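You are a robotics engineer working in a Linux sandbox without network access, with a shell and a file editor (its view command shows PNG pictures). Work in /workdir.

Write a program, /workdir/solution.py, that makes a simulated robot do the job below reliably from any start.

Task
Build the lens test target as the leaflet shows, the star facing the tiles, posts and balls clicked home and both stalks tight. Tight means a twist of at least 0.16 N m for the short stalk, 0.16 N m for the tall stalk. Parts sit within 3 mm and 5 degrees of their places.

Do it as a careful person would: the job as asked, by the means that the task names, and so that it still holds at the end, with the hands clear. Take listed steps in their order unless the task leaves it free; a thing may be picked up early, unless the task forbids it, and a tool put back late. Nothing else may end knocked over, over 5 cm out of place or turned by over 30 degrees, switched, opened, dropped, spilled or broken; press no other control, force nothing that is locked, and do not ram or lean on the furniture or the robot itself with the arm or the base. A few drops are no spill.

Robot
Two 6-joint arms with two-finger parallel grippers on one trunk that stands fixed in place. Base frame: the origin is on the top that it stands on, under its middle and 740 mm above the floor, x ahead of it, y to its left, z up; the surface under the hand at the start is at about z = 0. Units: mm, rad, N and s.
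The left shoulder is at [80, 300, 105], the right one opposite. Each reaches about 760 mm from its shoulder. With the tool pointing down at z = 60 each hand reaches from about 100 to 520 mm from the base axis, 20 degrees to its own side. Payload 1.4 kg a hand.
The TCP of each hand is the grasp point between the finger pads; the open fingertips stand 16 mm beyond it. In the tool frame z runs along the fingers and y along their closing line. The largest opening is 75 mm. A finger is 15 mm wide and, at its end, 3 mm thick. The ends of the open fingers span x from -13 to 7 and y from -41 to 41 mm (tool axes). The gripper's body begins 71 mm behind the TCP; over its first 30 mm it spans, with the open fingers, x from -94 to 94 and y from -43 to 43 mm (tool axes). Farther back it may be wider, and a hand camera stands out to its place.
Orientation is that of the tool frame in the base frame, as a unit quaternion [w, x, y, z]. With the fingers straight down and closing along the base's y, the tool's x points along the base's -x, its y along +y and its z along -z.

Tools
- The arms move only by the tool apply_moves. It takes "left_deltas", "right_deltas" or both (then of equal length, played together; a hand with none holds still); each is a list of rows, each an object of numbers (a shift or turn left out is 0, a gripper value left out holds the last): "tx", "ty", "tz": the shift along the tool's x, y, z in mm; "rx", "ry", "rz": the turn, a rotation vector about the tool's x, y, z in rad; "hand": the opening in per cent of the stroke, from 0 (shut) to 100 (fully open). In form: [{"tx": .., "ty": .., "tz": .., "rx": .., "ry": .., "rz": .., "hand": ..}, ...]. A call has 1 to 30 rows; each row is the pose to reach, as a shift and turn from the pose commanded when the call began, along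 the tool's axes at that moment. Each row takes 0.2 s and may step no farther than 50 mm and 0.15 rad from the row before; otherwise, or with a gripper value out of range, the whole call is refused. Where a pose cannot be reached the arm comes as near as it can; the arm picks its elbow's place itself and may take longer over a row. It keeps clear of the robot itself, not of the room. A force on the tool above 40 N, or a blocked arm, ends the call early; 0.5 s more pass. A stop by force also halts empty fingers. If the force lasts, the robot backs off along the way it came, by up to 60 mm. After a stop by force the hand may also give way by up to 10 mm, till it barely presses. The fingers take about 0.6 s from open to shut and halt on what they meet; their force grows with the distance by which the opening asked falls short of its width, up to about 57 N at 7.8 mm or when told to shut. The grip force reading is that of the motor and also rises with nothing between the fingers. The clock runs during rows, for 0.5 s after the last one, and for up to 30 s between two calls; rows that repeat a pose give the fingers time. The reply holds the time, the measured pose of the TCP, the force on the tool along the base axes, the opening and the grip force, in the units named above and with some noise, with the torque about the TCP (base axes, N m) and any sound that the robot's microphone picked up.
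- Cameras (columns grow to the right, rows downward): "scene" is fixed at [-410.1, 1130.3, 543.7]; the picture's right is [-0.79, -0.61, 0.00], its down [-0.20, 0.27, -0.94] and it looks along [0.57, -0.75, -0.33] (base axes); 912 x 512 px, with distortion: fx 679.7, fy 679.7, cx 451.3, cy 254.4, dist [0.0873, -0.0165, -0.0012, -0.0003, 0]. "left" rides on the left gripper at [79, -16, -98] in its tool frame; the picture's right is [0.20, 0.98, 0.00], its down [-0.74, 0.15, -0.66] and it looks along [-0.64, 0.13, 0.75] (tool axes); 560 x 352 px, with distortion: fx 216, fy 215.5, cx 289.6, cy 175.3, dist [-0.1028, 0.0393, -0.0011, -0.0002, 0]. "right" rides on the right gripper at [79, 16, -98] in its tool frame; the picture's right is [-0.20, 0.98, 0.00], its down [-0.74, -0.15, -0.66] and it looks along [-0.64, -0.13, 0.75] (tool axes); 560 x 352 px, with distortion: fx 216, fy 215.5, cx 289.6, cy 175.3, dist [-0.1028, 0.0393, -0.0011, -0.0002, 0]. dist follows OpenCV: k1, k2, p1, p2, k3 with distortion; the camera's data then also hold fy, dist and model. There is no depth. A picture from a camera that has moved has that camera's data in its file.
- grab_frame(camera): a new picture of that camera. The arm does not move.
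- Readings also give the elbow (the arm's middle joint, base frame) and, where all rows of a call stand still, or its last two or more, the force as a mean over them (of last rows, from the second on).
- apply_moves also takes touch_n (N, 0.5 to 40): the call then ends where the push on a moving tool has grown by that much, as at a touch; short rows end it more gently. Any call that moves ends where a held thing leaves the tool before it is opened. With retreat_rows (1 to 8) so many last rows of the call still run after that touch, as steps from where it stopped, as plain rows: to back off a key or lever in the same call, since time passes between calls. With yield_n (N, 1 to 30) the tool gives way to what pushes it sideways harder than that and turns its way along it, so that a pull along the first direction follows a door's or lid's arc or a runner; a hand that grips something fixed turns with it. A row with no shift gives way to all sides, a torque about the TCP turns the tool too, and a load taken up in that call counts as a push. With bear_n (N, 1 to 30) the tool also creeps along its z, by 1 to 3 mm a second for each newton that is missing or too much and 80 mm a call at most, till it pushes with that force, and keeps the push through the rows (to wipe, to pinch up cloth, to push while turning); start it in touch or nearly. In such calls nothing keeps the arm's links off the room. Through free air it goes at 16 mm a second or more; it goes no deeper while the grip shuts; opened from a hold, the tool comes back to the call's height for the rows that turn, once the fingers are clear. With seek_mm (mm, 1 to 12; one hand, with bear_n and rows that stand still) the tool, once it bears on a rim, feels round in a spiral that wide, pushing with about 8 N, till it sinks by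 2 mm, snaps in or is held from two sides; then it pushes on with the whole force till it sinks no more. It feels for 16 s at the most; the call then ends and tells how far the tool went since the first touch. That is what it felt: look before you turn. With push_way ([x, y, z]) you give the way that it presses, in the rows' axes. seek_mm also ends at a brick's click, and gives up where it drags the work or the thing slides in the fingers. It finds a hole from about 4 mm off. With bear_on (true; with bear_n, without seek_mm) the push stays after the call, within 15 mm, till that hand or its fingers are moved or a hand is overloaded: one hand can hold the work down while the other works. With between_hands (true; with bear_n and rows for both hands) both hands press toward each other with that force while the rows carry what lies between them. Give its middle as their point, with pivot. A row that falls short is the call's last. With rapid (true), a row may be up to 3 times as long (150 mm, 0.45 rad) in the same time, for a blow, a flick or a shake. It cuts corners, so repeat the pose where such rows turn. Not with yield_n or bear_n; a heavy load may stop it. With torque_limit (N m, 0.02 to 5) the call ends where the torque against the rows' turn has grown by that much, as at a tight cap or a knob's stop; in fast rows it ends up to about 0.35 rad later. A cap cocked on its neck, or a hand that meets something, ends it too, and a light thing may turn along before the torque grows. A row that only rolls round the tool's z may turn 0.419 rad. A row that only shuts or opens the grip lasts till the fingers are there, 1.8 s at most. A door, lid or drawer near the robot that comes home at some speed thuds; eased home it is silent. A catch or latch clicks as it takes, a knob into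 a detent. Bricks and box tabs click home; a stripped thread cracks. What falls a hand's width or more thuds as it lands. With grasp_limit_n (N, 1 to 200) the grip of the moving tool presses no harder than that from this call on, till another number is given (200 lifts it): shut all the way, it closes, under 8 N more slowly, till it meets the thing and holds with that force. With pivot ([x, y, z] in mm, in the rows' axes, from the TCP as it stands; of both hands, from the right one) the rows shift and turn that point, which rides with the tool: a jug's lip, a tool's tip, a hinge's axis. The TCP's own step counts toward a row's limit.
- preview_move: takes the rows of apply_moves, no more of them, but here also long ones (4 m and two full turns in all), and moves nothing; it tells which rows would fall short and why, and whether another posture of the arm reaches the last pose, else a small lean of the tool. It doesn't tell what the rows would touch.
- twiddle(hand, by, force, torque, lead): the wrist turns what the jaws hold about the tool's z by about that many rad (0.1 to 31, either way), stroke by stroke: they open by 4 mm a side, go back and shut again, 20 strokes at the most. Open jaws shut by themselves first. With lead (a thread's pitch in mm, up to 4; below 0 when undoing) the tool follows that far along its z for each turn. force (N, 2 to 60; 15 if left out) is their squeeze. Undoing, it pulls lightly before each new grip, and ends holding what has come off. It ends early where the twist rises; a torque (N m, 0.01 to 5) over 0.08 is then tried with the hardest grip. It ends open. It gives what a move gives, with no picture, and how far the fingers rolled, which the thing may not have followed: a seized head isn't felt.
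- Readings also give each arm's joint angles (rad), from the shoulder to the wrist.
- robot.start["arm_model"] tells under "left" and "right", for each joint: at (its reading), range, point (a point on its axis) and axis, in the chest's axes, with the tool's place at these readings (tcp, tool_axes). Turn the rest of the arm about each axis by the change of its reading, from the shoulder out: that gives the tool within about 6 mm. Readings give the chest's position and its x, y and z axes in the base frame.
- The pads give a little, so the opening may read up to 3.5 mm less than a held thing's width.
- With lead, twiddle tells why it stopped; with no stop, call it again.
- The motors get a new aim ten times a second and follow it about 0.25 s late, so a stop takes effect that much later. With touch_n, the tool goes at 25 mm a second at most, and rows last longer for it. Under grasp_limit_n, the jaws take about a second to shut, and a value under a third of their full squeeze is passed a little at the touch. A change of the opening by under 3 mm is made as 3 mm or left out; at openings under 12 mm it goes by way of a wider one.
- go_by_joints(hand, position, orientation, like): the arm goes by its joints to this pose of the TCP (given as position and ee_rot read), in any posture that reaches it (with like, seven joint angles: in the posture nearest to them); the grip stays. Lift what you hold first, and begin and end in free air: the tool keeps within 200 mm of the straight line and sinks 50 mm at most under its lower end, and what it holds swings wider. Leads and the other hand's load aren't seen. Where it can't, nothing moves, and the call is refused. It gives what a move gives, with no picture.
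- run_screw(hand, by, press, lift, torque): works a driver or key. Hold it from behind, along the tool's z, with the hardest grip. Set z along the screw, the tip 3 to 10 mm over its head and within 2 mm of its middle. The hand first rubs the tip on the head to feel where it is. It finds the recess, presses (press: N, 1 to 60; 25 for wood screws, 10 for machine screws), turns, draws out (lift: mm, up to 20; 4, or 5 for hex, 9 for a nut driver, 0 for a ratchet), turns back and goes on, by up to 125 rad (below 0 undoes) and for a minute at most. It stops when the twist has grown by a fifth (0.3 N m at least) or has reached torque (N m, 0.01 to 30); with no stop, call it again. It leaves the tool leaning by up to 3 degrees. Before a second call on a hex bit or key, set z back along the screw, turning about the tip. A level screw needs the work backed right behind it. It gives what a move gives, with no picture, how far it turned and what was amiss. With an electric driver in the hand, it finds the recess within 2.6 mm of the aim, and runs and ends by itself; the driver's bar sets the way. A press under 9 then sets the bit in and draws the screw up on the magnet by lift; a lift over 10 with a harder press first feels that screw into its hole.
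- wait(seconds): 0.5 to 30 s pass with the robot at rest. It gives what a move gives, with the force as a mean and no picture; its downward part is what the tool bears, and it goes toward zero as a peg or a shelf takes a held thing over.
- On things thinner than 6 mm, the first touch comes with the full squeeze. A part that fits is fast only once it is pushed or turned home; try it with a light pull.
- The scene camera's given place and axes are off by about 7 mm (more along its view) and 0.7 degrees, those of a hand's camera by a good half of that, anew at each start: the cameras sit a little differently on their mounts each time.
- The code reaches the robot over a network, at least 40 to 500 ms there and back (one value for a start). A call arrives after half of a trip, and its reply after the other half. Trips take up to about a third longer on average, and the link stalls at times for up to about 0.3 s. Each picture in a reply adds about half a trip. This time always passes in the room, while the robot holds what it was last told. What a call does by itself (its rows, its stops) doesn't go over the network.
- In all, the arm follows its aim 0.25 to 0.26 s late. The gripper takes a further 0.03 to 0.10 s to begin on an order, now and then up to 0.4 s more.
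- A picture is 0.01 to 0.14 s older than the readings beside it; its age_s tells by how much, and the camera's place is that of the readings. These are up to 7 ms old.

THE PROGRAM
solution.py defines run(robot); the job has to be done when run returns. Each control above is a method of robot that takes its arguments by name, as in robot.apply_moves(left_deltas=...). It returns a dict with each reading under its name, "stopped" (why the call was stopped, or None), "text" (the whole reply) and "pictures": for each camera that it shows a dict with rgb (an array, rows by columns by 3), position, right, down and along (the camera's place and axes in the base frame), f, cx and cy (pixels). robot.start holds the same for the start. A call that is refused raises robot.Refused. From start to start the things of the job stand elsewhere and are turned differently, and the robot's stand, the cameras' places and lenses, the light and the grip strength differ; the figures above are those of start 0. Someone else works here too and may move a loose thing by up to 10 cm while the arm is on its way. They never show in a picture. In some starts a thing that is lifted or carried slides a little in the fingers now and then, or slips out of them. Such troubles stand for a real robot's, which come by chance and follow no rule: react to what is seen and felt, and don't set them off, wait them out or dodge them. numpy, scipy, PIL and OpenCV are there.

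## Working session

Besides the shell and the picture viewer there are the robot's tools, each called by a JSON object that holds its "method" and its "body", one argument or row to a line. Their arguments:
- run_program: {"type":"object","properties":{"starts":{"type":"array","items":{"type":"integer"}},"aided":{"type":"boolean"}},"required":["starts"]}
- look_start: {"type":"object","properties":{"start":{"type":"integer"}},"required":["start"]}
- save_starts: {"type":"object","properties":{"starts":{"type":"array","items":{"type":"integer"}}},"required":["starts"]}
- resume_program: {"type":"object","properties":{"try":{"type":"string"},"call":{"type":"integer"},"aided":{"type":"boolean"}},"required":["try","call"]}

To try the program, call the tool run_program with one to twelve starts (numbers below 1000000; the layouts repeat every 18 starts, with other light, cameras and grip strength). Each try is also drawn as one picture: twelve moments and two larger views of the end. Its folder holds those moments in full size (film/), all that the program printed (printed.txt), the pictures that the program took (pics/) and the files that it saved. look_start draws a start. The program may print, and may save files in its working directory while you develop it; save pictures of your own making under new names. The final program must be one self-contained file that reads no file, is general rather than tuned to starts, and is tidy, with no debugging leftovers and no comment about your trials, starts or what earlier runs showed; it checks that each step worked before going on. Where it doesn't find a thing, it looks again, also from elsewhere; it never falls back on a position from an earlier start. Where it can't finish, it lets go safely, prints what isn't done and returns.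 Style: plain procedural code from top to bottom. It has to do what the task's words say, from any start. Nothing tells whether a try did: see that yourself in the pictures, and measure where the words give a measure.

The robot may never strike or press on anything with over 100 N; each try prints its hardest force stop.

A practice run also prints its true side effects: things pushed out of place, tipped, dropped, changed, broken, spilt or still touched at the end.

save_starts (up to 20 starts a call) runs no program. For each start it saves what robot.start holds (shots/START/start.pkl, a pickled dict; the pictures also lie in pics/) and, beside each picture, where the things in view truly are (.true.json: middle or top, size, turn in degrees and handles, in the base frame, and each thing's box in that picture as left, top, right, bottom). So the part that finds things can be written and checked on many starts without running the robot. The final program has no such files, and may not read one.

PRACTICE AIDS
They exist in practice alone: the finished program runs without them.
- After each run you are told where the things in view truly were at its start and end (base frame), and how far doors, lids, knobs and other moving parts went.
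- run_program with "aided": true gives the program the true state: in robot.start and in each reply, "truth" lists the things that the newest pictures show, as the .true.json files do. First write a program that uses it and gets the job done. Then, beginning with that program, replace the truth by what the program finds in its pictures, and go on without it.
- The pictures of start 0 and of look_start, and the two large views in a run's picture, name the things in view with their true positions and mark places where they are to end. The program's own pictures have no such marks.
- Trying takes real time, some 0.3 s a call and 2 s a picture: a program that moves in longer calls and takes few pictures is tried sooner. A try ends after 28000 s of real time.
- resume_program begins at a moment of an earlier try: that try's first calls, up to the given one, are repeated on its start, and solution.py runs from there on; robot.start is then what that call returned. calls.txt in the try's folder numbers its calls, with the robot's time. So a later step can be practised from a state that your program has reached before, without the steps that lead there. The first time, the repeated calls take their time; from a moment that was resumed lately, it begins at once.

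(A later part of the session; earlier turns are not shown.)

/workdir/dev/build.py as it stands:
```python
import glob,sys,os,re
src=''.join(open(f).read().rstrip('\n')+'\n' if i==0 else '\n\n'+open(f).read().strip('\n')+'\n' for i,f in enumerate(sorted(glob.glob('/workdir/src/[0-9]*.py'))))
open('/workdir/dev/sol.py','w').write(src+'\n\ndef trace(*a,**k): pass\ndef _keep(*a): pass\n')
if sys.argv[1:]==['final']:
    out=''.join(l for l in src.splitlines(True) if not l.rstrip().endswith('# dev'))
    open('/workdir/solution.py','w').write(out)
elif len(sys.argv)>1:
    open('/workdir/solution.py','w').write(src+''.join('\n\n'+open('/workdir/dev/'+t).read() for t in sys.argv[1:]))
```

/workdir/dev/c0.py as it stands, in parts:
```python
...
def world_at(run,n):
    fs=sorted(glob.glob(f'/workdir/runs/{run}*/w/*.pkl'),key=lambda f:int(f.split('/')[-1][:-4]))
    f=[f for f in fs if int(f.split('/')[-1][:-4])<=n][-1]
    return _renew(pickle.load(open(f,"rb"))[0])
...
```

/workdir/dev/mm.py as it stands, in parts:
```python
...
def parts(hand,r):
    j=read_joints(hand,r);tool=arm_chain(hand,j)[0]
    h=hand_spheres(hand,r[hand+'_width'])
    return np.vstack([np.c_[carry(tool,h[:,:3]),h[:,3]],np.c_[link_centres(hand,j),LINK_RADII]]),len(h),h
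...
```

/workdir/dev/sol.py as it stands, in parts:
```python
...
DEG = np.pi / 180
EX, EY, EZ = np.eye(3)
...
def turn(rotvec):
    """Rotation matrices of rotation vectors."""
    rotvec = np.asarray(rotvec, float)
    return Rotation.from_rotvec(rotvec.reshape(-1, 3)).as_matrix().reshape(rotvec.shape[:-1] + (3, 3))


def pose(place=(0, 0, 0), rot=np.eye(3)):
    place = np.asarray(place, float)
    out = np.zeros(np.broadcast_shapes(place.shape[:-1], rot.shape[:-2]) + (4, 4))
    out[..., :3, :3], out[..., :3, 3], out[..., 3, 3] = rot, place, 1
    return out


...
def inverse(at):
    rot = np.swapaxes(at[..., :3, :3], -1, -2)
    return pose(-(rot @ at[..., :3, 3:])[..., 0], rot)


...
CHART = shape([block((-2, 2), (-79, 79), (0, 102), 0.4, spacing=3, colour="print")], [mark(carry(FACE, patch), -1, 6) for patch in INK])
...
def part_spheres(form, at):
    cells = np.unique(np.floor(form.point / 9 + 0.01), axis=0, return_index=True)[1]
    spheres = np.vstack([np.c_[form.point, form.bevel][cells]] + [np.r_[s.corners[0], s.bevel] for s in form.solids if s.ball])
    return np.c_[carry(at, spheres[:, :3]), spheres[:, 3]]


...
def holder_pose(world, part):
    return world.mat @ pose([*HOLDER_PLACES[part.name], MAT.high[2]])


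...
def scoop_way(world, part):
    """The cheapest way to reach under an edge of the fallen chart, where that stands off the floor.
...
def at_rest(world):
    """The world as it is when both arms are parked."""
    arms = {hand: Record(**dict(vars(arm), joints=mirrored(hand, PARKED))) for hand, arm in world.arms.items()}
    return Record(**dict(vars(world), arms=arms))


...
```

```bash
cd /workdir/src; cat 32_parts.py | head -120; grep -n "def fingers" -A22 *.py; cat ../dev/c0.py; ls ../runs | tail -20
```

```text
# ---------------------------------------------------------------- the parts and their seats on the base

BASE_TOP, MAT_TOP, POCKET = 28.0, 8.0, 7.0
TILE_ROWS = (("black", "grey", "white"), ("yellow", "purple", "teal"), ("blue", "green", "red"))
TILE_PLACES = {colour: (18 - 46 * row, 46 * column - 46) for row, colours in enumerate(TILE_ROWS)
               for column, colour in enumerate(colours)}
SOCKETS = {"right": (80, -85), "left": (80, 85)}
STUDS = {"short": (-68, 112.6), "tall": (5, 112.6)}
STALK_HEIGHTS = {"short": 45.0, "tall": 80.0}
RAMP_PLACE = (-35, -114)
FOOT_WIDTH, THREAD_LEAD_IN, TIGHT = 25.6, 6.5, 0.16
SOCKET_HEIGHT, STUD_HEIGHT, POST_HEIGHT, GROOVE_FOOT, BALL_MIDDLE = 12.0, 10.0, 118.0, 14.0, 26.4

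# Mean and spread of brightness, redness, blueness and roughness (see tints).
COLOURS = {
    "mat": ((0, 0, 0, 0), (0.35, 0.025, 0.03, 0.03)),
    "table": ((-0.1, 0.14, -0.19, 0), (0.35, 0.035, 0.045, 0.03)),
    "white": ((0.18, -0.04, 0.11, 0.02), (0.2, 0.04, 0.05, 0.06)),
    "grey": ((-0.45, -0.04, 0.13, 0.02), (0.25, 0.04, 0.06, 0.05)),
    "black": ((-1.4, -0.02, 0.09, 0.08), (0.45, 0.08, 0.13, 0.12)),
    "yellow": ((-0.15, 0.13, -1.4, 0.02), (0.4, 0.08, 0.35, 0.08)),
    "purple": ((-0.9, 0.62, 0.82, 0.04), (0.4, 0.2, 0.25, 0.1)),
    "teal": ((-0.25, -1.15, 0.19, 0.03), (0.4, 0.35, 0.15, 0.1)),
    "blue": ((-0.85, -0.33, 0.85, 0.04), (0.4, 0.18, 0.25, 0.1)),
    "green": ((-0.35, -0.78, -0.53, 0.03), (0.4, 0.25, 0.2, 0.1)),
    "red": ((-1.1, 1.08, 0.05, 0.04), (0.4, 0.25, 0.18, 0.1)),
    "orange": ((-0.45, 0.59, -0.55, 0.03), (0.35, 0.1, 0.2, 0.08)),
    "walnut": ((-0.85, 0.28, -0.35, 0.03), (0.35, 0.08, 0.12, 0.06)),
    "brass": ((-0.5, 0.23, -0.95, 0.08), (0.45, 0.08, 0.3, 0.08)),
    "steel": ((-0.5, 0, 0.02, 0.06), (0.3, 0.04, 0.05, 0.06)),
    "mirror": ((-0.38, 0.01, 0.03, 0.11), (0.35, 0.06, 0.1, 0.04)),
    "scale": ((0.12, -0.03, 0.09, 0.07), (0.35, 0.05, 0.07, 0.08)),
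    "card": ((-0.05, -0.03, 0.1, 0.05), (0.4, 0.035, 0.045, 0.09)),
    "print": ((-0.35, -0.02, 0.08, 0.09), (0.3, 0.03, 0.04, 0.07)),
}

BASE = shape([block((-100, 100), (-150, 150), (-16.3, 0), 0.4, spacing=6, shade=1)]
             + [block((x - 12.3, x + 12.3), (y - 14.4, y + 14.4), (0, SOCKET_HEIGHT), 0.5, spacing=4) for x, y in SOCKETS.values()]
             + [drum([(0, 2.9), (STUD_HEIGHT, 2.9)], place) for place in STUDS.values()],
             [rim(oblong(x, y, 0, 29.4, 29.4), POCKET) for x, y in TILE_PLACES.values()]
             + [rim(oblong(*RAMP_PLACE, 0, 101.3, 37.3), POCKET)]
             + [rim(oblong(x, y, SOCKET_HEIGHT, 16.9, 21), SOCKET_HEIGHT) for x, y in SOCKETS.values()])
MAT = shape([block((-185, 135), (-420, 420), (-BASE_TOP, MAT_TOP - BASE_TOP), spacing=8)])
LEAFLET = shape([solid([(x + 0.28 * z, y, z - BASE_TOP) for x in (143, 260) for y in (-205, 205) for z in (0, 285)], spacing=500)])
# The parts lie within so many mm of the mat's middle. Other things may lie beyond that.
WORKPLACE = 570
OUTSKIRTS = shape([block((-200, 400), y, (-BASE_TOP, 60), spacing=5000) for y in ((-1200, -WORKPLACE), (WORKPLACE, 1200))])
TABLE = shape([block((-2000, 2000), (-2000, 2000), (-500, 0), spacing=5000)])
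HOLDER_PLACES = {"right post": (40, -265), "left post": (40, -200), "star chart": (102, -270)}
HOLDERS = shape([block((x - a, x + a), (y - b, y + b), (MAT.high[2], MAT.high[2] + height), 0.4)
                 for (x, y), (a, b, height) in zip(HOLDER_PLACES.values(), [(14, 15.5, 11.5)] * 2 + [(7.5, 87.5, 14)])])

TILES = {colour: shape([block((-13.95, 13.95), (-13.95, 13.95), (0, 17.9), 0.8, colour=colour)]) for colour in TILE_PLACES}
POST = shape([block(x, (-9.9, 9.9), (0, POST_HEIGHT), 0.4, spacing=4, colour="steel") for x in ((2.65, 8), (-8, -2.65))]
             + [block((-3, 3), (-4.8, 4.8), (0, POST_HEIGHT - 0.1), spacing=8, colour="steel"),
                drum([(POST_HEIGHT - 1, 3), (129.3, 3), (130.8, 1.8)])])
# The chart's face as it is seen, from its middle, and the black patches on it: the star's spokes and the broader bars.
FACE = pose((-2, 0, 51), np.array([-EY, EZ, -EX]).T)
INK = ([carry(spin(EZ, -spoke * 15 * DEG), np.array([(9.5, 0, 0), (9.42, -1.24, 0), (43.5, -5.73, 0), (43.9, 0, 0)]))
        for spoke in range(24)]
       + [oblong(x, y, 0, 20.7, width) for x in (-56.25, 56.25)
          for y, width in ((39, 4.9), (27.7, 4.9), (16.8, 3.9), (7.8, 3.9), (-0.7, 2.9), (-7.5, 2.9))])
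CHART = shape([block((-2, 2), (-79, 79), (0, 102), 0.4, spacing=3, colour="print")], [mark(carry(FACE, patch), -1, 6) for patch in INK])
# The four ways in which the chart fills the same place.
FLIPS = pose(CHART.centre, turn(np.pi * np.array([0 * EX, EX, EY, EZ]))) @ pose(-CHART.centre)
RAIL = shape([block((-10, 10), (-100, 100), (0, 12), 0.5, spacing=3, colour="orange")],
             [rim(ring(3.7, 12, (0, y), 16), 12) for y in (-85, 85)])
SLOPE_ANGLE = np.arctan(0.503)
SLOPE = pose((0, 0, 43.2), turn(-SLOPE_ANGLE * EY))
RAMP = shape([prism([(-49.9, 0), (49.9, 0), (49.9, 68.2), (-49.9, 18)], 18.05, spacing=3),
              prism([(-49, 0), (49, 0), (49, 45), (-49, 2)], 17.8, spacing=None, colour="walnut"),
              prism([(-49, 18), (-47, 15), (49, 63), (49, 67)], 15, spacing=None, colour="scale")],
             [mark(carry(SLOPE, oblong(0.5, 0, 0.4, 109.3, 32.6)), 1)]
             + [mark(carry(SLOPE, oblong(0.5 + 25.05 * line, -7, 0.4, 1.25, 14)), -1) for line in range(-2, 3)])
STALKS = {kind: shape([drum([(0, 12.8), (14, 12.8)], bevel=0.5, colour=colour), drum([(13, 6.45), (top, 6.45)], colour=colour),
                       drum([(top - 1, 3), (top + 7.7, 3), (top + 8.9, 2)])], round_z=True)
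          for (kind, top), colour in zip(STALK_HEIGHTS.items(), ("brass", "black"))}
BALLS = {colour: shape([globe(BALL_MIDDLE * EZ, 18.95, colour), drum([(0, 9), (14, 9)], colour="black")], round_z=True)
         for colour in ("mirror", "grey")}


def new_part(kind, name, form, seat, rests, turns):
    """seat: its pose on the base. rests: the tilts (rotation vectors in degrees) in which it can lie.
    turns: in how many ways about z it fits its seat."""
    return Record(kind=kind, name=name, form=form, seat=pose(seat), rests=pose(rot=turn(np.array(rests) * DEG)), turns=turns,
                  at=None, score=0.0, last=None, hint=None, lost=False, shunned=[], placed=False, fast=False)


def new_parts():
    """The parts in the order of the leaflet."""
    upright, over_x, over_y = (0, 0, 0), (90, 0, 0), (0, 90, 0)
    parts = [new_part("tile", colour + " tile", TILES[colour], (x, y, -POCKET), [upright, over_x], 4)
             for colour, (x, y) in TILE_PLACES.items()]
    parts += [new_part("post", side + " post", POST, (x, y, 0), [over_y, over_x], 2) for side, (x, y) in SOCKETS.items()]
    x = SOCKETS["left"][0]
    parts += [new_part("chart", "star chart", CHART, (x, 0, GROOVE_FOOT), [upright], 1),
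              new_part("rail", "rail", RAIL, (x, 0, POST_HEIGHT), [upright, over_y], 2),
              new_part("ramp", "ramp", RAMP, (*RAMP_PLACE, -POCKET),
                       [upright, over_x, (-90, 0, 0), over_y, (0, SLOPE_ANGLE / DEG - 180, 0)], 1)]
    parts += [new_part("stalk", kind + " stalk", STALKS[kind], (x, y, 0), [upright, (0, lying, 0)], 24)
              for (kind, (x, y)), lying in zip(STUDS.items(), (101.5, 95.5))]
    parts += [new_part("ball", colour + " ball", BALLS[colour], (*STUDS[kind], STALK_HEIGHTS[kind]), [(0, 77, 0), upright], 24)
              for colour, kind in zip(BALLS, STUDS)]
    return parts
30_shapes.py:18:def fingers_at(hand, tenths):
30_shapes.py-19-    """The fingers' shape at an opening in tenths of a mm."""
30_shapes.py-20-    solids = [block((-85, -5), (-45, 45), (-90, -70), spacing=None)]
30_shapes.py-21-    for side in (1, -1):
30_shapes.py-22-        carriage = side == SIDE[hand]
30_shapes.py-23-        z, y = (-64, 22.5) if carriage else (-61.9, 25.1)
30_shapes.py-24-        pieces = [BLADE, WEDGE + [(6, y, z), (6, 4.3, z), (-62, 3.8, z), (-62, 25.1, z)]]
30_shapes.py-25-        if carriage:
30_shapes.py-26-            pieces.append(list(itertools.product((6.5, -40), (-35.4, y), (z, -70))))
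30_shapes.py-27-        solids += [solid((np.array(corners) + tenths / 20 * EY) * [1, side, 1], shade=1) for corners in pieces]
30_shapes.py-28-    for piece in solids:
30_shapes.py-29-        piece.edges[:, 12] = 0
30_shapes.py-30-    return shape(solids, silhouette=True)
30_shapes.py-31-
30_shapes.py-32-
30_shapes.py:33:def fingers(hand, width):
30_shapes.py-34-    """The fingers' shape in the tool frame at an opening."""
30_shapes.py-35-    return fingers_at(hand, round(10 * width))
import pickle,sys,glob,__main__
import sol
from sol import *
np.set_printoptions(precision=1,suppress=True,linewidth=170)
def calls(run):
    f=open(glob.glob(f'/workdir/runs/{run}*/calls.pkl')[0],'rb');out=[]
    try:
        while 1: out.append(pickle.load(f))
    except EOFError: return out
def world_at(run,n):
    fs=sorted(glob.glob(f'/workdir/runs/{run}*/w/*.pkl'),key=lambda f:int(f.split('/')[-1][:-4]))
    f=[f for f in fs if int(f.split('/')[-1][:-4])<=n][-1]
    return _renew(pickle.load(open(f,"rb"))[0])
_t=open("/workdir/dev/t_common.py").read();exec(_t[_t.index("def _renew"):_t.index("def _load")])
048_start115
048_start116
048_start117
048_start118
048_start119
049_start111
050_start120
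050_start121
050_start122
050_start123
050_start124
050_start125
050_start126
050_start127
050_start128
050_start129
050_start130
050_start131
051_start131
052_start131
```

```bash
cd /workdir/src; cat 82_hold.py; cat 10_geometry.py | head -120
```

```text
# ---------------------------------------------------------------- seeing what a hand holds

def nearest_alike(part, at, other):
    """Of the poses in which the part fills the same place, the one that is turned most like another."""
    if part.form.round_z:
        return pose(at[:3, 3], swing(other[:3, 2], at[:3, 2]) @ other[:3, :3])
    poses = turned_alike(part, at)
    return poses[np.linalg.norm(gap(poses, other)[:, 3:], axis=1).argmin()]


def slides_of(part, tool, at):
    """Poses to which a held part may have swung or slid between the pads: near ones and far ones."""
    down = tool[:3, :3] @ unit(0.01 * EZ - tool[2, :3] * [1, 0, 1])
    hinge = pose(carry(at, BALL_MIDDLE * EZ) if part.kind == "ball" else tool[:3, 3])
    swung = hinge @ spin(tool[:3, 1], np.array([0, -7, 7, -20, 20, -35, 35, -50, 50]) * DEG) @ inverse(hinge) @ at
    far = swung[3:] if part.kind == "ball" else [shifted(start, slide * down) for start in swung[:3] for slide in (14, 20, 26)]
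    return [*swung[:3], *(shifted(at, slide * down) for slide in (-4, 4, 9))], far


def fit_held(world, arm, views, tool):
    """Finds how the part sits in the fingers of a hand at this tool pose, also if it has slid there.
    The hand's own camera sees the chart edge on, which is too little to tell a slide."""
    part, screens, expected = arm.load, known_things(world), tool @ arm.taken
    result = fit_print(views, tool @ arm.grasp, screens) if part.kind == "chart" else None
    if result: trace("print", result.support, result.count, gap(result.at, tool @ arm.grasp) / [1, 1, 1, DEG, DEG, DEG])  # dev
    if result and result.support > 0.7:
        arm.grasp = arm.taken = inverse(tool) @ result.at
        return
    axes = np.kron(np.eye(2), tool[:3, :3])
    held = axes @ belief((2, 0.5, 2), (1, 3, 1)) @ axes.T if len(views) > 1 else belief(0.5, 0.6)
    result = fit_shape(part.form, tool @ arm.grasp, views, (4, 3, 2, 2), held, expected, screens)
    free = axes @ belief((5, 0.5, 5), (25, 25, 25) if part.kind == "ball" else (1, 10, 1)) @ axes.T
    nears, fars = slides_of(part, tool, expected)
    slid = fits(part.form, nears, views, (7, 5, 3, 2), free, expected, screens) if part.kind != "chart" or len(views) > 1 else result
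    if part.kind not in ("tile", "chart"):
        far = fits(part.form, fars, views, (7, 5, 3, 2), free, None, screens)
        trace("far", far.support, gap(far.at, expected) / [1, 1, 1, DEG, DEG, DEG])  # dev
        slid = far if far.support > slid.support + 0.08 else slid
    trace("in hand", result.support, result.count, gap(result.at, expected) / [1, 1, 1, DEG, DEG, DEG], "free", slid.support, gap(slid.at, expected) / [1, 1, 1, DEG, DEG, DEG], view=views[0], items=[(part.form, slid.at), (part.form, result.at)])  # dev
    if slid.support > max(result.support + 0.03 if len(views) > 1 else result.support * 1.15 + 0.08, 0.3):
        result, arm.taken = slid, inverse(tool) @ slid.at
        trace("SLID")  # dev
    arm.grasp = inverse(tool) @ result.at


def gauge(world):
    """The base with the posts and stalks that stand in it."""
    standing = [part for part in world.parts if part.placed and part.kind in ("post", "stalk")]
    solids = BASE.solids + [moved(piece, part.seat[:3, 3]) for part in standing for piece in part.form.solids]
    return shape(solids, BASE.rims), [(part.form, part.at) for part in world.parts if part.at is not None and part not in standing]


def fit_gauge(world, view):
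    """Fits the base in a view: near where the arm's readings put it and, failing that, as if it had been pushed aside."""
    form, screens = gauge(world)
    screens += [(arm.load.form, held_pose(arm)) for arm in world.arms.values() if arm.load]
    middle = world.base @ pose(form.centre)
    lever = carried_over(middle[:3, 3] - view.at[:3, 3])
    doubt = lever @ np.linalg.inv(belief(2, 0.5)) @ lever.T
    result = fit_shape(form, world.base, [view], (6, 4, 3, 2, 2), np.linalg.inv(doubt), None, screens)
    for enough, spread, count in ((0.65, doubt, 10), (0.5, doubt + np.diag([8, 8, 0, 0, 0, 2.5 * DEG]) ** 2, 30)):
        if result.support < enough and (result.count > 150 or spread is doubt):
            starts = nudge(middle, world.dice.multivariate_normal(np.zeros(6), 1.5 * spread, count)) @ pose(-form.centre)
            again = fits(form, [result.at, *starts], [view], (6, 4, 3, 2, 2), np.linalg.inv(spread), world.base, screens)
            result = again if spread is doubt or again.support > 0.55 else result
    trace("base", result.support, result.count, gap(result.at, world.base) / [1, 1, 1, DEG, DEG, DEG], view=view, items=[(form, result.at)])  # dev
    return result


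def move_base(world, views, slide):
    """Slides the base and what stands in it. The mat and what lies on it go along, if the views show that."""
    trace("BASE MOVED", slide / [1, 1, 1, DEG, DEG, DEG])  # dev
    change = nudge(world.base, slide * [1, 1, 0, 0, 0, 1]) @ inverse(world.base)
    stayed, went = (fit_shape(MAT, at, views, (3, 2), belief(1, 0.2), None, [(BASE, change @ world.base)]).support
                    for at in (world.mat, change @ world.mat))
    for part in world.parts:
        if part.at is not None and (part.placed or went > stayed and floor_at(world, part.at[:3, 3]) > 0):
            part.at = change @ part.at
    world.base, world.mat = change @ world.base, change @ world.mat if went > stayed else world.mat
    world.floors = floors_of(world)


def find_base(world):
    """Looks for the base anew after it went astray."""
    views = look_round(world, carry(world.base, 30 * EZ))
    starts = nudge(guess_base(views), world.dice.normal(size=(40, 6)) * [7, 7, 0, 0, 0, 3 * DEG])
    result = fits(gauge(world)[0], [world.base, *starts], views, (10, 7, 5, 3, 2), belief((15, 15, 0.5), (0.1, 0.1, 6)))
    trace("find base", result.support)  # dev
    if result.support < 0.4:
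        raise Failed("the base is nowhere to be seen")
    move_base(world, views, gap(result.at, world.base))
    world.astray = False


def anchor_views(world, views):
    """Corrects the views' poses by where they show the base, and gives the first one's correction.
    The arms' calibration learns from them."""
    results = [fit_gauge(world, view) for view in views]
    if any(result.count > 200 for result in results) and all(result.support < 0.36 for result in results):
        world.astray = True
        raise Failed("the base is not where it was")
    good = [(view, result) for view, result in zip(views, results) if result.support > 0.55 and result.count > 120]
    slide = np.median([gap(result.at, world.base) for _, result in good] or [np.zeros(6)], 0)
    if np.linalg.norm(slide * [1, 1, 0, 0, 0, 150]) > 4.5:
        move_base(world, views, slide)
    for view, result in good:
        sightings = world.arms[view.hand].sightings
        if all(np.abs(old.joints - view.joints).max() > 0.15 for old in sightings):
            sightings.append(Record(joints=view.joints, play=view.play, base=world.base, seen=inverse(view.at) @ result.at,
                                    noise=np.linalg.inv(result.info + belief(15, 3))))
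    patches = [world.base @ inverse(result.at) if result.support > 0.3 else np.eye(4) for result in results]
    for view, patch in zip(views, patches):
        view.at, view.screens[0] = patch @ view.at, (view.screens[0][0], patch @ view.screens[0][1])
    return patches[0] if views else np.eye(4)
"""Builds the lens test target: tiles, posts, star chart, rail, ramp, stalks and balls, in the leaflet's order.

Poses are 4x4 matrices, lengths are in mm and angles in rad. The hand cameras fit edge models of the
parts; the target base serves as the gauge against which the soft arms' readings are corrected.
"""
import contextlib
import functools
import itertools
from types import SimpleNamespace as Record

import cv2
import numpy as np
from scipy.spatial import ConvexHull
from scipy.spatial.distance import cdist
from scipy.spatial.transform import Rotation

DEG = np.pi / 180
EX, EY, EZ = np.eye(3)
SIDE = {"left": 1, "right": -1}
OTHER = {"left": "right", "right": "left"}


class Failed(Exception):
    """A step did not work; the text says why."""


class NoWay(Failed):
    """An arm has no clear way to a pose, or was held up on it."""


# ---------------------------------------------------------------- poses

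def unit(v):
    return v / (np.linalg.norm(v, axis=-1, keepdims=True) + 1e-12)


def turn(rotvec):
    """Rotation matrices of rotation vectors."""
    rotvec = np.asarray(rotvec, float)
    return Rotation.from_rotvec(rotvec.reshape(-1, 3)).as_matrix().reshape(rotvec.shape[:-1] + (3, 3))


def pose(place=(0, 0, 0), rot=np.eye(3)):
    place = np.asarray(place, float)
    out = np.zeros(np.broadcast_shapes(place.shape[:-1], rot.shape[:-2]) + (4, 4))
    out[..., :3, :3], out[..., :3, 3], out[..., 3, 3] = rot, place, 1
    return out


def spin(axis, angle):
    """Poses turned about an axis through the origin."""
    return pose(rot=turn(np.multiply.outer(angle, axis)))


def inverse(at):
    rot = np.swapaxes(at[..., :3, :3], -1, -2)
    return pose(-(rot @ at[..., :3, 3:])[..., 0], rot)


def carry(at, points):
    """Points given in the frame of a pose, in the outer frame."""
    points = np.asarray(points, float)
    shift = at[..., :3, 3] if points.ndim == 1 else at[..., None, :3, 3]
    return points @ np.swapaxes(at[..., :3, :3], -1, -2) + shift


def nudge(at, step):
    """A pose shifted by step[:3] and turned about its own origin by step[3:], both in outer axes."""
    step = np.asarray(step, float)
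    return pose(at[..., :3, 3] + step[..., :3], turn(step[..., 3:]) @ at[..., :3, :3])


def gap(goal, at):
    """The step that nudges one pose onto another."""
    rot = goal[..., :3, :3] @ np.swapaxes(at[..., :3, :3], -1, -2)
    rotvec = Rotation.from_matrix(rot.reshape(-1, 3, 3)).as_rotvec().reshape(rot.shape[:-2] + (3,))
    return np.concatenate([goal[..., :3, 3] - at[..., :3, 3], rotvec], -1)


def shifted(at, shift):
    return pose(shift) @ at


def swing(start, end):
    """The smallest rotation that takes one direction to another."""
    axis = np.cross(unit(start), unit(end))
    angle = np.arctan2(np.linalg.norm(axis, axis=-1), (unit(start) * unit(end)).sum(-1))
    return turn(unit(axis) * angle[..., None])


def tilt(at):
    return np.arccos(np.clip(at[..., 2, 2], -1, 1))


# ---------------------------------------------------------------- arm kinematics

JOINT_LOW = np.array([-2.58, -1.535, 0.035, -1.535, -1.535, -2.059])
JOINT_HIGH = np.array([2.58, 2.059, 3.054, 1.535, 1.535, 2.059])
WRIST_TO_TCP = np.array([44.0, 0.0, 166.3])
DOWN = np.diag([-1.0, 1.0, -1.0])


def arm_foot(hand):
    return np.array([60.0, 300.0 * SIDE[hand], 0.0])


def arm_chain(hand, joints):
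    """Tool pose, and a point and the axis of each joint."""
    yaw, pitch = joints[..., :1], np.cumsum(joints[..., 1:4], -1)[..., None]
    out, across = np.cos(yaw) * EX + np.sin(yaw) * EY, np.cos(yaw) * EY - np.sin(yaw) * EX
    along = np.sin(pitch) * out[..., None, :] + np.cos(pitch) * EZ
    above = np.sin(pitch) * EZ - np.cos(pitch) * out[..., None, :]
    foot = arm_foot(hand) + 105 * EZ + 0 * out
    shoulder = foot + 20 * out
    elbow = shoulder + 264 * along[..., 0, :]
    knuckle = elbow + 245 * along[..., 1, :] + 60 * above[..., 1, :]
    wrist = knuckle + 74 * along[..., 2, :]
    rot = np.stack([above[..., 2, :], across, -along[..., 2, :]], -1)
    rot = rot @ turn(joints[..., 4:5] * EX) @ turn(joints[..., 5:] * EZ) @ DOWN
    points = np.stack([foot, shoulder, elbow, knuckle, wrist, wrist], -2)
```

```bash
cd /workdir/runs; for d in $(ls -d 0[2-5]*_start* ); do n=${d%%_*}; if [ $((10#$n)) -ge 28 ]; then if [ -f $d/printed.txt ] && ! grep -q DROP $d/printed.txt; then s=$(grep -i -E "slip|left the|dropped|Not done|Stopped" $d/printed.txt | sort | uniq -c | cut -c1-120 | tr '\n' ';' | cut -c1-330); [ -n "$s" ] && echo "$d $s"; fi; fi; done | head -70
```

```text
028_start26       1 Not done: star chart, rail, ramp, short stalk, tall stalk, mirror ball, grey ball.;      1 Stopped: the star chart could not be put in.;
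028_start27       1 Not done: left post, star chart, rail, ramp, short stalk, tall stalk, mirror ball, grey ball.;      1 Stopped: the left post could not be put in.;      1 While working on the left post: the right arm was held up (stopped in row 8 (right hand): the held thing left th;
028_start28       1 Not done: rail, ramp, short stalk, tall stalk, mirror ball, grey ball.;      1 Stopped: the rail could not be put in.;      1 While working on the star chart: the right arm was held up (stopped in row 7 (right hand): the held thing left t;      1 While working on the star chart: the right arm was held up (stopped in row 
028_start29       1 Not done: rail, ramp, short stalk, tall stalk, mirror ball, grey ball.;      1 Stopped: the rail could not be put in.;
029_start26       1 Not done: ramp, short stalk, tall stalk, mirror ball, grey ball.;      1 Stopped: enough.;
030_start30       1 Not done: short stalk, tall stalk, mirror ball, grey ball.;      1 Stopped: the short stalk could not be put in.;
030_start32       1 Not done: short stalk, tall stalk, mirror ball, grey ball.;      1 Stopped: the short stalk could not be put in.;
030_start34       1 Not done: tall stalk, mirror ball, grey ball.;      1 Stopped: the tall stalk could not be put in.;
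030_start35       1 Not done: mirror ball, grey ball.;      1 Stopped: the mirror ball could not be put in.;
032_start37       1 Not done: star chart, rail, ramp, short stalk, tall stalk, mirror ball, grey ball.;      1 Stopped: the star chart could not be put in.;
032_start38       1 Not done: grey ball.;      1 Stopped: the grey ball could not be put in.;
034_start44       1 Not done: grey ball.;      1 Stopped: the grey ball could not be put in.;
035_start44       1 dict_keys(['left', 'right']) ['stopped', 'text', 'clock', 'left_position', 'left_ee_rot', 'left_force', 'left_mo;      1 {'stopped': None, 'text': "right hand would fall short: row 1 (row 1: the arm would meet the robot's body; short;      1 {'stopped': None, 'text': "right hand would fall short: row 1, 2 (row 1: the arm
038_start60       1 Not done: short stalk, tall stalk, mirror ball, grey ball.;      1 Stopped: the short stalk could not be put in.;
040_start74       1 Not done: mirror ball, grey ball.;      1 Stopped: the mirror ball could not be put in.;
040_start82       1 Not done: rail.;      1 Stopped: the rail could not be put in.;
044_start101       1 Not done: black tile, grey tile, white tile, yellow tile, purple tile, teal tile, blue tile, green tile, red til;      1 Stopped: the black tile could not be put in.;
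044_start102       2 While working on the rail: the rail slipped out of the fingers.;
044_start105       1 Not done: ramp, short stalk, tall stalk, mirror ball, grey ball.;      1 Stopped: the ramp could not be put in.;      1 While working on the ramp: the ramp slipped out of the fingers.;
044_start99       1 While working on the red tile: the red tile slipped out of the fingers.;
045_start105       1 While working on the mirror ball: the mirror ball slipped out of the fingers.;
048_start111       1 While working on the tall stalk: the tall stalk slipped out of the fingers.;
050_start131       1 Not done: star chart, rail, ramp, short stalk, tall stalk, mirror ball, grey ball.;      1 Stopped: the star chart could not be put in.;      1 While working on the red tile: the red tile slipped out of the fingers.;      1 While working on the star chart: the star chart slipped out of the fingers.;
```

```bash
cd /workdir/runs; ls 050_start131 051_start131 052_start131 | head -60; cat 050_start131/printed.txt | head -30; grep -n "def candidates" -A42 ../src/74_search.py; grep -n "def fit_print" -A25 ../src/*.py | cut -d- -f3- | head -40; grep -n "def look_round" -A32 ../src/*.py | cut -d- -f3-
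```

```text
050_start131:
calls.txt
film
film.png
pics
printed.txt
solution.py

051_start131:
calls.txt
film
film.png
pics
printed.txt
solution.py

052_start131:
calls.txt
film
film.png
pics
printed.txt
solution.py
While working on the white tile: the white tile is not where it was.
While working on the red tile: the red tile slipped out of the fingers.
While working on the star chart: the star chart slipped out of the fingers.
While working on the star chart: the star chart is nowhere to be seen.
While working on the star chart: the star chart is nowhere to be seen.
While working on the star chart: the star chart is nowhere to be seen.
While working on the star chart: the star chart is nowhere to be seen.
While working on the star chart: the star chart is nowhere to be seen.
While working on the star chart: the star chart is nowhere to be seen.
While working on the star chart: the star chart is nowhere to be seen.
While working on the star chart: the star chart is nowhere to be seen.
While working on the star chart: the star chart is nowhere to be seen.
While working on the star chart: the star chart is nowhere to be seen.
While working on the star chart: the star chart is nowhere to be seen.
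While working on the star chart: the star chart is nowhere to be seen.
While working on the star chart: the star chart is nowhere to be seen.
Stopped: the star chart could not be put in.
Not done: star chart, rail, ramp, short stalk, tall stalk, mirror ball, grey ball.
54:def candidates(chart, part, count=3):
55-    """The poses in which the part's sections best match the map, for each way that it can lie. They are grouped by their places."""
56-    form, found = part.form, []
57-    colours = sorted({piece.colour for piece in form.solids} - {None})
58-    fields = {colour: [likeness(tint, colour) for tint in chart.tints] for colour in colours}
59-    patch = level_grid(CELL / 2, [-form.radius - 12] * 2, [form.radius + 12] * 2).reshape(-1, 3)
60-    for rest in (resting(form, rest) for rest in part.rests):
61-        local = carry(inverse(rest), np.concatenate([patch + height * EZ for height in LEVELS]))
62-        away, sections = distances(form, local, 20).reshape(len(LEVELS), -1), []
63-        for colour in colours:
64-            own = distances(shape([piece for piece in form.solids if piece.colour == colour]), local, 20).reshape(away.shape)
65-            inside, around = own < 1, (away > 6) & (own < 14)
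66-            values = (inside / (inside.sum() + 1) - 0.6 * around / (around.sum() + 1)) / len(colours)
67-            sections += [(field, patch[row != 0], row[row != 0]) for field, row in zip(fields[colour], values) if row.any()]
68-        yaws = np.arange(0, 2 * np.pi, 7 / form.radius) if tilt(rest) > 0.1 or not form.round_z else [0]
69-        best, best_yaw = np.zeros((2,) + chart.points.shape[:2])
70-        for yaw in yaws:
71-            score = sum(swept(*section, yaw, CELL) for section in sections)
72-            best, best_yaw = np.maximum(score, best), np.where(score > best, yaw, best_yaw)
73-        for _ in range(count):
74-            cell = np.unravel_index(best.argmax(), best.shape)
75-            found.append((best[cell], pose(chart.points[cell], turn(best_yaw[cell] * EZ)) @ rest))
76-            best[np.linalg.norm(chart.points - chart.points[cell], axis=-1) < 20] = 0
77-    found.sort(key=lambda pair: -pair[0])
78-    starts = np.array([at for score, at in found if score > max(0.08, 0.5 * found[0][0])])
79-    while len(starts):
80-        near = np.linalg.norm(carry(starts, form.centre) - carry(starts[0], form.centre), axis=1) < form.radius
81-        yield starts[near]
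82-        starts = starts[~near]
83-
84-
85-def straight_edges(world, view, screens):
86-    """The long straight edges in a view that belong to no known thing: the rays to their ends and the normals of their planes."""
87-    found = cv2.createLineSegmentDetector().detect(cv2.cvtColor(view.rgb, cv2.COLOR_RGB2GRAY))[0]
88-    ends = np.reshape([] if found is None else found, (-1, 2, 2))
89-    spots = np.linspace(*ends[np.linalg.norm(ends[:, 0] - ends[:, 1], axis=1) > 16].swapaxes(0, 1), 5, axis=1)
90-    rays, eye = rays_to(view, spots), view.at[:3, 3]
91-    known = [project(view, carry(at, seen_edges(view, form, at)[0]))[0] for form, at in ((BASE, world.base), (MAT, world.mat))]
92-    strange = (cdist(spots.reshape(-1, 2), np.vstack([*known, (-9, -9)])).min(1) > 4.5).reshape(-1, 5).sum(1) > 1
93-    ground = eye + rays[:, 2] * (eye[2] - 20) / np.maximum(-rays[:, 2, 2:], 0.1)
94-    rays = rays[strange & unscreened(view, ground, view.screens + screens, 3)][:, ::4]
95-    return Record(eye=eye, rays=rays, normals=unit(np.cross(rays[:, 0], rays[:, 1])))
96-
../src/74_search.py:150:def fit_print(views, at, screens):
    """Fits the chart, near this pose, in the views that face its print; None if there is no such view."""
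    views = [view for view in views if len(seen_edges(view, CHART, at, screens)[0]) > 280]
    starts = [read_print(view, at, screens) for view in views]
    return fits(CHART, starts, views, (4, 3, 2, 2), belief(3, 2), None, screens) if views else None


def glitters(form, at, views, screens):
    """Whether the brightness on a ball departs from smooth shading, as on a mirror; None if too little of it shows."""
    flat = np.vstack([ring(radius, 0, count=3 * radius) for radius in range(2, 15, 2)])
    cap, centre = flat + np.sqrt(19 ** 2 - (flat ** 2).sum(1, keepdims=True)) * EZ, carry(at, BALL_MIDDLE * EZ)
    misses = []
    for view in views:
        points = centre + cap @ swing(EZ, view.at[:3, 3] - centre).T
        spots, seen = project(view, points)
        seen &= unscreened(view, points, view.screens + screens + [(shape(form.solids[1:]), at)], 2)
        if seen.mean() > 0.5:
            light, terms = np.log(read_at(view.rgb, spots[seen]) + 3).mean(1), np.c_[cap, np.ones(len(cap))][seen]
            misses.append(np.median(np.abs(light - terms @ np.linalg.lstsq(terms, light, rcond=None)[0])))
    return bool(np.median(misses) > 0.065) if misses else None


def colour_match(form, at, views, screens):
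    """From 0 to 1: how well the views show the colours of the shape's solids, and show them nowhere round it."""
    matches, spills = [], [0.0]
    painted = [piece for piece in form.solids if piece.colour]
../src/70_survey.py:74:def look_round(world, target):
    """Pictures of a place from several sides, taken with the fingers well above whatever may lie there."""
    views, ways = [], np.zeros((1, 3))
    for arm in sorted(world.arms.values(), key=lambda arm: np.linalg.norm(arm_foot(arm.name) - target)):
        if len(views) > 3:
            break
        park(world, world.arms[OTHER[arm.name]])
        joints, cameras = viewpoints(world, arm, target, 220, 420, 600, 30 * DEG)
        sights, ranges = unit(cameras[:, :3, 3] - target), np.linalg.norm(cameras[:, :3, 3] - target, axis=1)
        ahead = (sights * cameras[:, :3, 2]).sum(1) ** 2
        merits = (arm_chain(arm.name, joints)[0][:, 2, 3] > 130) * (sights[:, 2] > 0.55) * ahead / ranges
        for _ in range(min(4 - len(views) // 2, np.count_nonzero(merits))):
            index = (merits * cdist(sights, ways).min(1)).argmax()
            ways = np.vstack([ways, sights[index]])
            with contextlib.suppress(NoWay):
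                travel(world, arm, joints[index], 13)
                views.append(snap(world, arm))
    return views


def new_world(robot):
    """All that the program knows of the robot and the room, as it is before the first picture."""
    trunk = [(POLE, np.eye(4))] + [(PEDESTAL, pose(arm_foot(hand))) for hand in SIDE]
    arms = {hand: Record(name=hand, fault=np.zeros(len(FAULT_SPREAD)), mount=camera_mount(hand), sightings=[], load=None,
                         grasp=None, joints=read_joints(hand, robot.start), aim=None, play=0.0, balks=0) for hand in SIDE}
    world = Record(robot=robot, arms=arms, trunk=trunk, fixtures=trunk, floors=[(UNSEEN, np.eye(4))],
                   parts=new_parts(), snaps=0, astray=False, dice=np.random.default_rng(1), mishaps=(Failed, robot.Refused, ValueError))
    note(world, robot.start)
    return world


def raise_hands(world):
    """Leans both arms back, which lifts the hands straight off whatever they stand over."""
```

```bash
cd /workdir/dev; export OMP_NUM_THREADS=1; cat > /tmp/sc.py <<'EOF'
from c0 import *
import time
sol.trace=lambda *a,**k: print(*a)
world=world_at('049_start111',600)
part=world.parts[11]
for p in world.parts[12:]: pass
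print([ (p.name,p.placed) for p in world.parts if not p.placed], world.mat[:3,3], world.base[:3,3])
h=holder_pose(world,part);print(h)
for dx,ang,yaw in ((0,0,0),(-20,-12,0),(20,12,20),(-30,-10,60)):
    c=h[:3,3]+[dx,0,16+dx*np.tan(-ang*DEG)*1]
    at=pose(c,turn(yaw*DEG*EZ)@turn(ang*DEG*EY)@turn(-90*DEG*EY))@pose(-CHART.centre)
    part.at=at;part.shunned=[]
    sp=part_spheres(CHART,at);print('low',sp[:,2].min(),sp[:,2].max())
    t=time.time()
    try:
        plan=scoop_way(at_rest(world),part)
        print(plan.cost,plan.arm.name,time.time()-t);print('tool',at@plan.grip);print('grip',plan.grip,'\nfinal',inverse(plan.grasp))
    except Exception as e:
        import traceback;traceback.print_exc()
EOF
PYTHONPATH=. python3 /tmp/sc.py; grep -n "^BLADE\|^WEDGE" -A2 ../src/30_shapes.py
```

```text
12:BLADE = [(6, -0.2, 15), (6, 2.7, 15), (-7.4, -0.2, 13.9), (-7.4, 2.7, 13.9), (6, -0.2, -11.8), (6, 7.5, -11.8),
13-         (6, 3.3, -61.9), (6, 7.5, -61.9), (-74.4, 3.7, -61.9), (-74.4, 7.7, -61.9)]
14:WEDGE = [(6, 7.5, -11.8), (6, 5.5, -11.8), (-14, 1.8, -11.8), (6, 25.2, -54.1), (-50, 24.2, -54.1)]
15-
16-Traceback (most recent call last):
  File "/tmp/sc.py", line 1, in <module>
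    from c0 import *
  File "/workdir/dev/c0.py", line 2, in <module>
    import sol
  File "/workdir/dev/sol.py", line 11, in <module>
    import cv2
ModuleNotFoundError: No module named 'cv2'
```

```bash
cd /workdir/dev; export OMP_NUM_THREADS=1; echo $PYTHONPATH; PYTHONPATH=.:$PYTHONPATH python3 /tmp/sc.py
```

```text
  File "/tmp/sc.py", line 4, in <module>
    world=world_at('049_start111',600)
  File "/workdir/dev/c0.py", line 12, in world_at
    f=[f for f in fs if int(f.split('/')[-1][:-4])<=n][-1]
      ~~~~~~~~~~~~~~~~~~~~~~~~~~~~~~~~~~~~~~~~~~~~~~~~^^^^
IndexError: list index out of range
```

```bash
cd /workdir/runs; for d in 04[1-9]*; do [ -d $d/w ] && echo $d $(ls $d/w | sed 's/.pkl//' | sort -n | tr '\n' ' '); done | tail -12 | cut -c1-250
```

```text
048_start108 82 112 133 152 171 192 214 233 254 275 301 335 365 392 418 515 657 696 753
048_start110 84 105 125 145 147 178 198 217 245 266 285 309 339 388 394 440 445 471 556 683 686 689 720 758 814
048_start111 83 103 106 134 154 173 192 214 235 257 277 318 377 407 437 497 593 602 775 823 826 984 993 1008 1051 1060 1107
048_start112 82 112 132 153 169 192 212 232 251 271 291 317 344 416 446 471 487 576 592 729 766 781 839
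048_start113 85 105 134 155 175 195 214 234 255 274 300 328 425 454 469 497 517 599 750 788 848
048_start114 83 103 132 153 168 187 206 225 244 265 286 312 341 462 491 522 538 540 633 650 783 825 882
048_start115 85 106 125 144 163 182 201 220 239 259 288 315 349 377 407 506 639 655 657 693 750
048_start116 86 107 127 147 162 180 199 219 240 260 281 301 327 363 418 448 481 498 578 717 732 771 788 804 853
048_start117 84 103 132 153 167 188 208 228 247 267 286 311 369 423 434 484 511 528 611 629 768 817 872
048_start118 86 108 130 149 174 194 214 235 256 275 301 328 383 424 464 488 572 589 717 758 829
048_start119 86 106 125 145 165 185 205 207 232 251 270 291 318 353 385 426 451 546 563 706 721 766 823
049_start111 826 859 917
```

```bash
cd /workdir/dev; export OMP_NUM_THREADS=1; sed -i "s/world_at('049_start111',600)/world_at('048_start115',350)/" /tmp/sc.py; PYTHONPATH=.:$PYTHONPATH python3 /tmp/sc.py
```

```text
[('rail', False), ('ramp', False), ('short stalk', False), ('tall stalk', False), ('mirror ball', False), ('grey ball', False)] [331.   78.9  28. ] [331.   78.9  28. ]
[[   1.     0.     0.   431.8]
 [  -0.     1.     0.  -191.5]
 [   0.     0.     1.     8. ]
 [   0.     0.     0.     1. ]]
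low 21.999999999999996 25.600000000000016
scoop 2160 1440 [ 0 11] 5.046902274435823 [-0.6  0.7 -0.2] [ 463.  -266.5   30. ] [ 0.2  0.7 -0.6]
5.046902274435823 right 0.34451794624328613
tool [[  -1.     0.2    0.2  463. ]
 [   0.3    0.6    0.7 -266.5]
 [   0.     0.8   -0.6   30. ]
 [   0.     0.     0.     1. ]]
grip [[ -0.    0.8  -0.6   6. ]
 [  0.3   0.6   0.7 -75. ]
 [  1.   -0.2  -0.2  19.8]
 [  0.    0.    0.    1. ]] 
final [[ -0.    1.    0.   -0. ]
 [  0.3  -0.    1.  -79.6]
 [  1.    0.   -0.3  21. ]
 [  0.    0.    0.    1. ]]
low 7.6635010500468645 31.83423648315226
scoop 2160 1440 [0 0] inf [0.  0.5 0.9] [ 461.1 -268.6   37.4] [-0.8  0.5 -0.2]
inf left 0.21975946426391602
tool [[   0.5    0.2   -0.8  461.1]
 [   0.9    0.     0.5 -268.6]
 [   0.1   -1.    -0.2   37.4]
 [   0.     0.     0.     1. ]]
grip [[  0.   -1.    0.    7. ]
 [  0.9   0.    0.5 -77.1]
 [ -0.5   0.    0.9  -1. ]
 [  0.    0.    0.    1. ]] 
final [[  0.   -1.    0.   -0. ]
 [  0.9   0.    0.5 -77.1]
 [ -0.5   0.    0.9  -1. ]
 [  0.    0.    0.    1. ]]
low 7.663501050046841 31.83423648315228
scoop 2160 1440 [ 9 41] 3.3323007082565055 [-0.4 -0.5 -0.8] [ 395.1 -170.2   36.5] [ 0.8 -0.2 -0.6]
3.3323007082565055 left 0.3869490623474121
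tool [[   0.2    0.6    0.8  395.1]
 [   1.    -0.    -0.2 -170.2]
 [  -0.1    0.8   -0.6   36.5]
 [   0.     0.     0.     1. ]]
grip [[ 0.   0.9 -0.4  6.8]
 [ 0.9 -0.2 -0.5 39.4]
 [-0.5 -0.4 -0.8 99.4]
 [ 0.   0.   0.   1. ]] 
final [[  0.    1.   -0.    0. ]
 [  0.9  -0.   -0.5  40.9]
 [ -0.5  -0.   -0.9 102. ]
 [  0.    0.    0.    1. ]]
low 8.347900383979859 29.07248077351225
scoop 2160 1440 [0 0] inf [0.  0.5 0.9] [ 493.5 -186.8   34.6] [-0.9 -0.5 -0.2]
inf left 0.2547028064727783
tool [[  -0.5    0.1   -0.9  493.5]
 [   0.9    0.2   -0.5 -186.8]
 [   0.1   -1.    -0.2   34.6]
 [   0.     0.     0.     1. ]]
grip [[  0.   -1.    0.    7. ]
 [  0.9   0.    0.5 -77.1]
 [ -0.5   0.    0.9  -1. ]
 [  0.    0.    0.    1. ]] 
final [[  0.   -1.    0.   -0. ]
 [  0.9   0.    0.5 -77.1]
 [ -0.5   0.    0.9  -1. ]
 [  0.    0.    0.    1. ]]
```

```bash
cd /workdir; cp -r src src_scoop_unused && cp src_050/*.py src/ && cd dev && cat cfg.json && python3 build.py final && cmp ../solution.py ../final_050.py && echo identical; python3 /tmp/chk.py
```

```text
{}
identical
2605 lines; longest 138
trace 1245         index = np.argmax([np.trace(slope @ arm.doubt @ slope.T) for slope in slopes])
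unused top ['run']
unused local search_plate ['row']
[]
[]
attrs never read []
```

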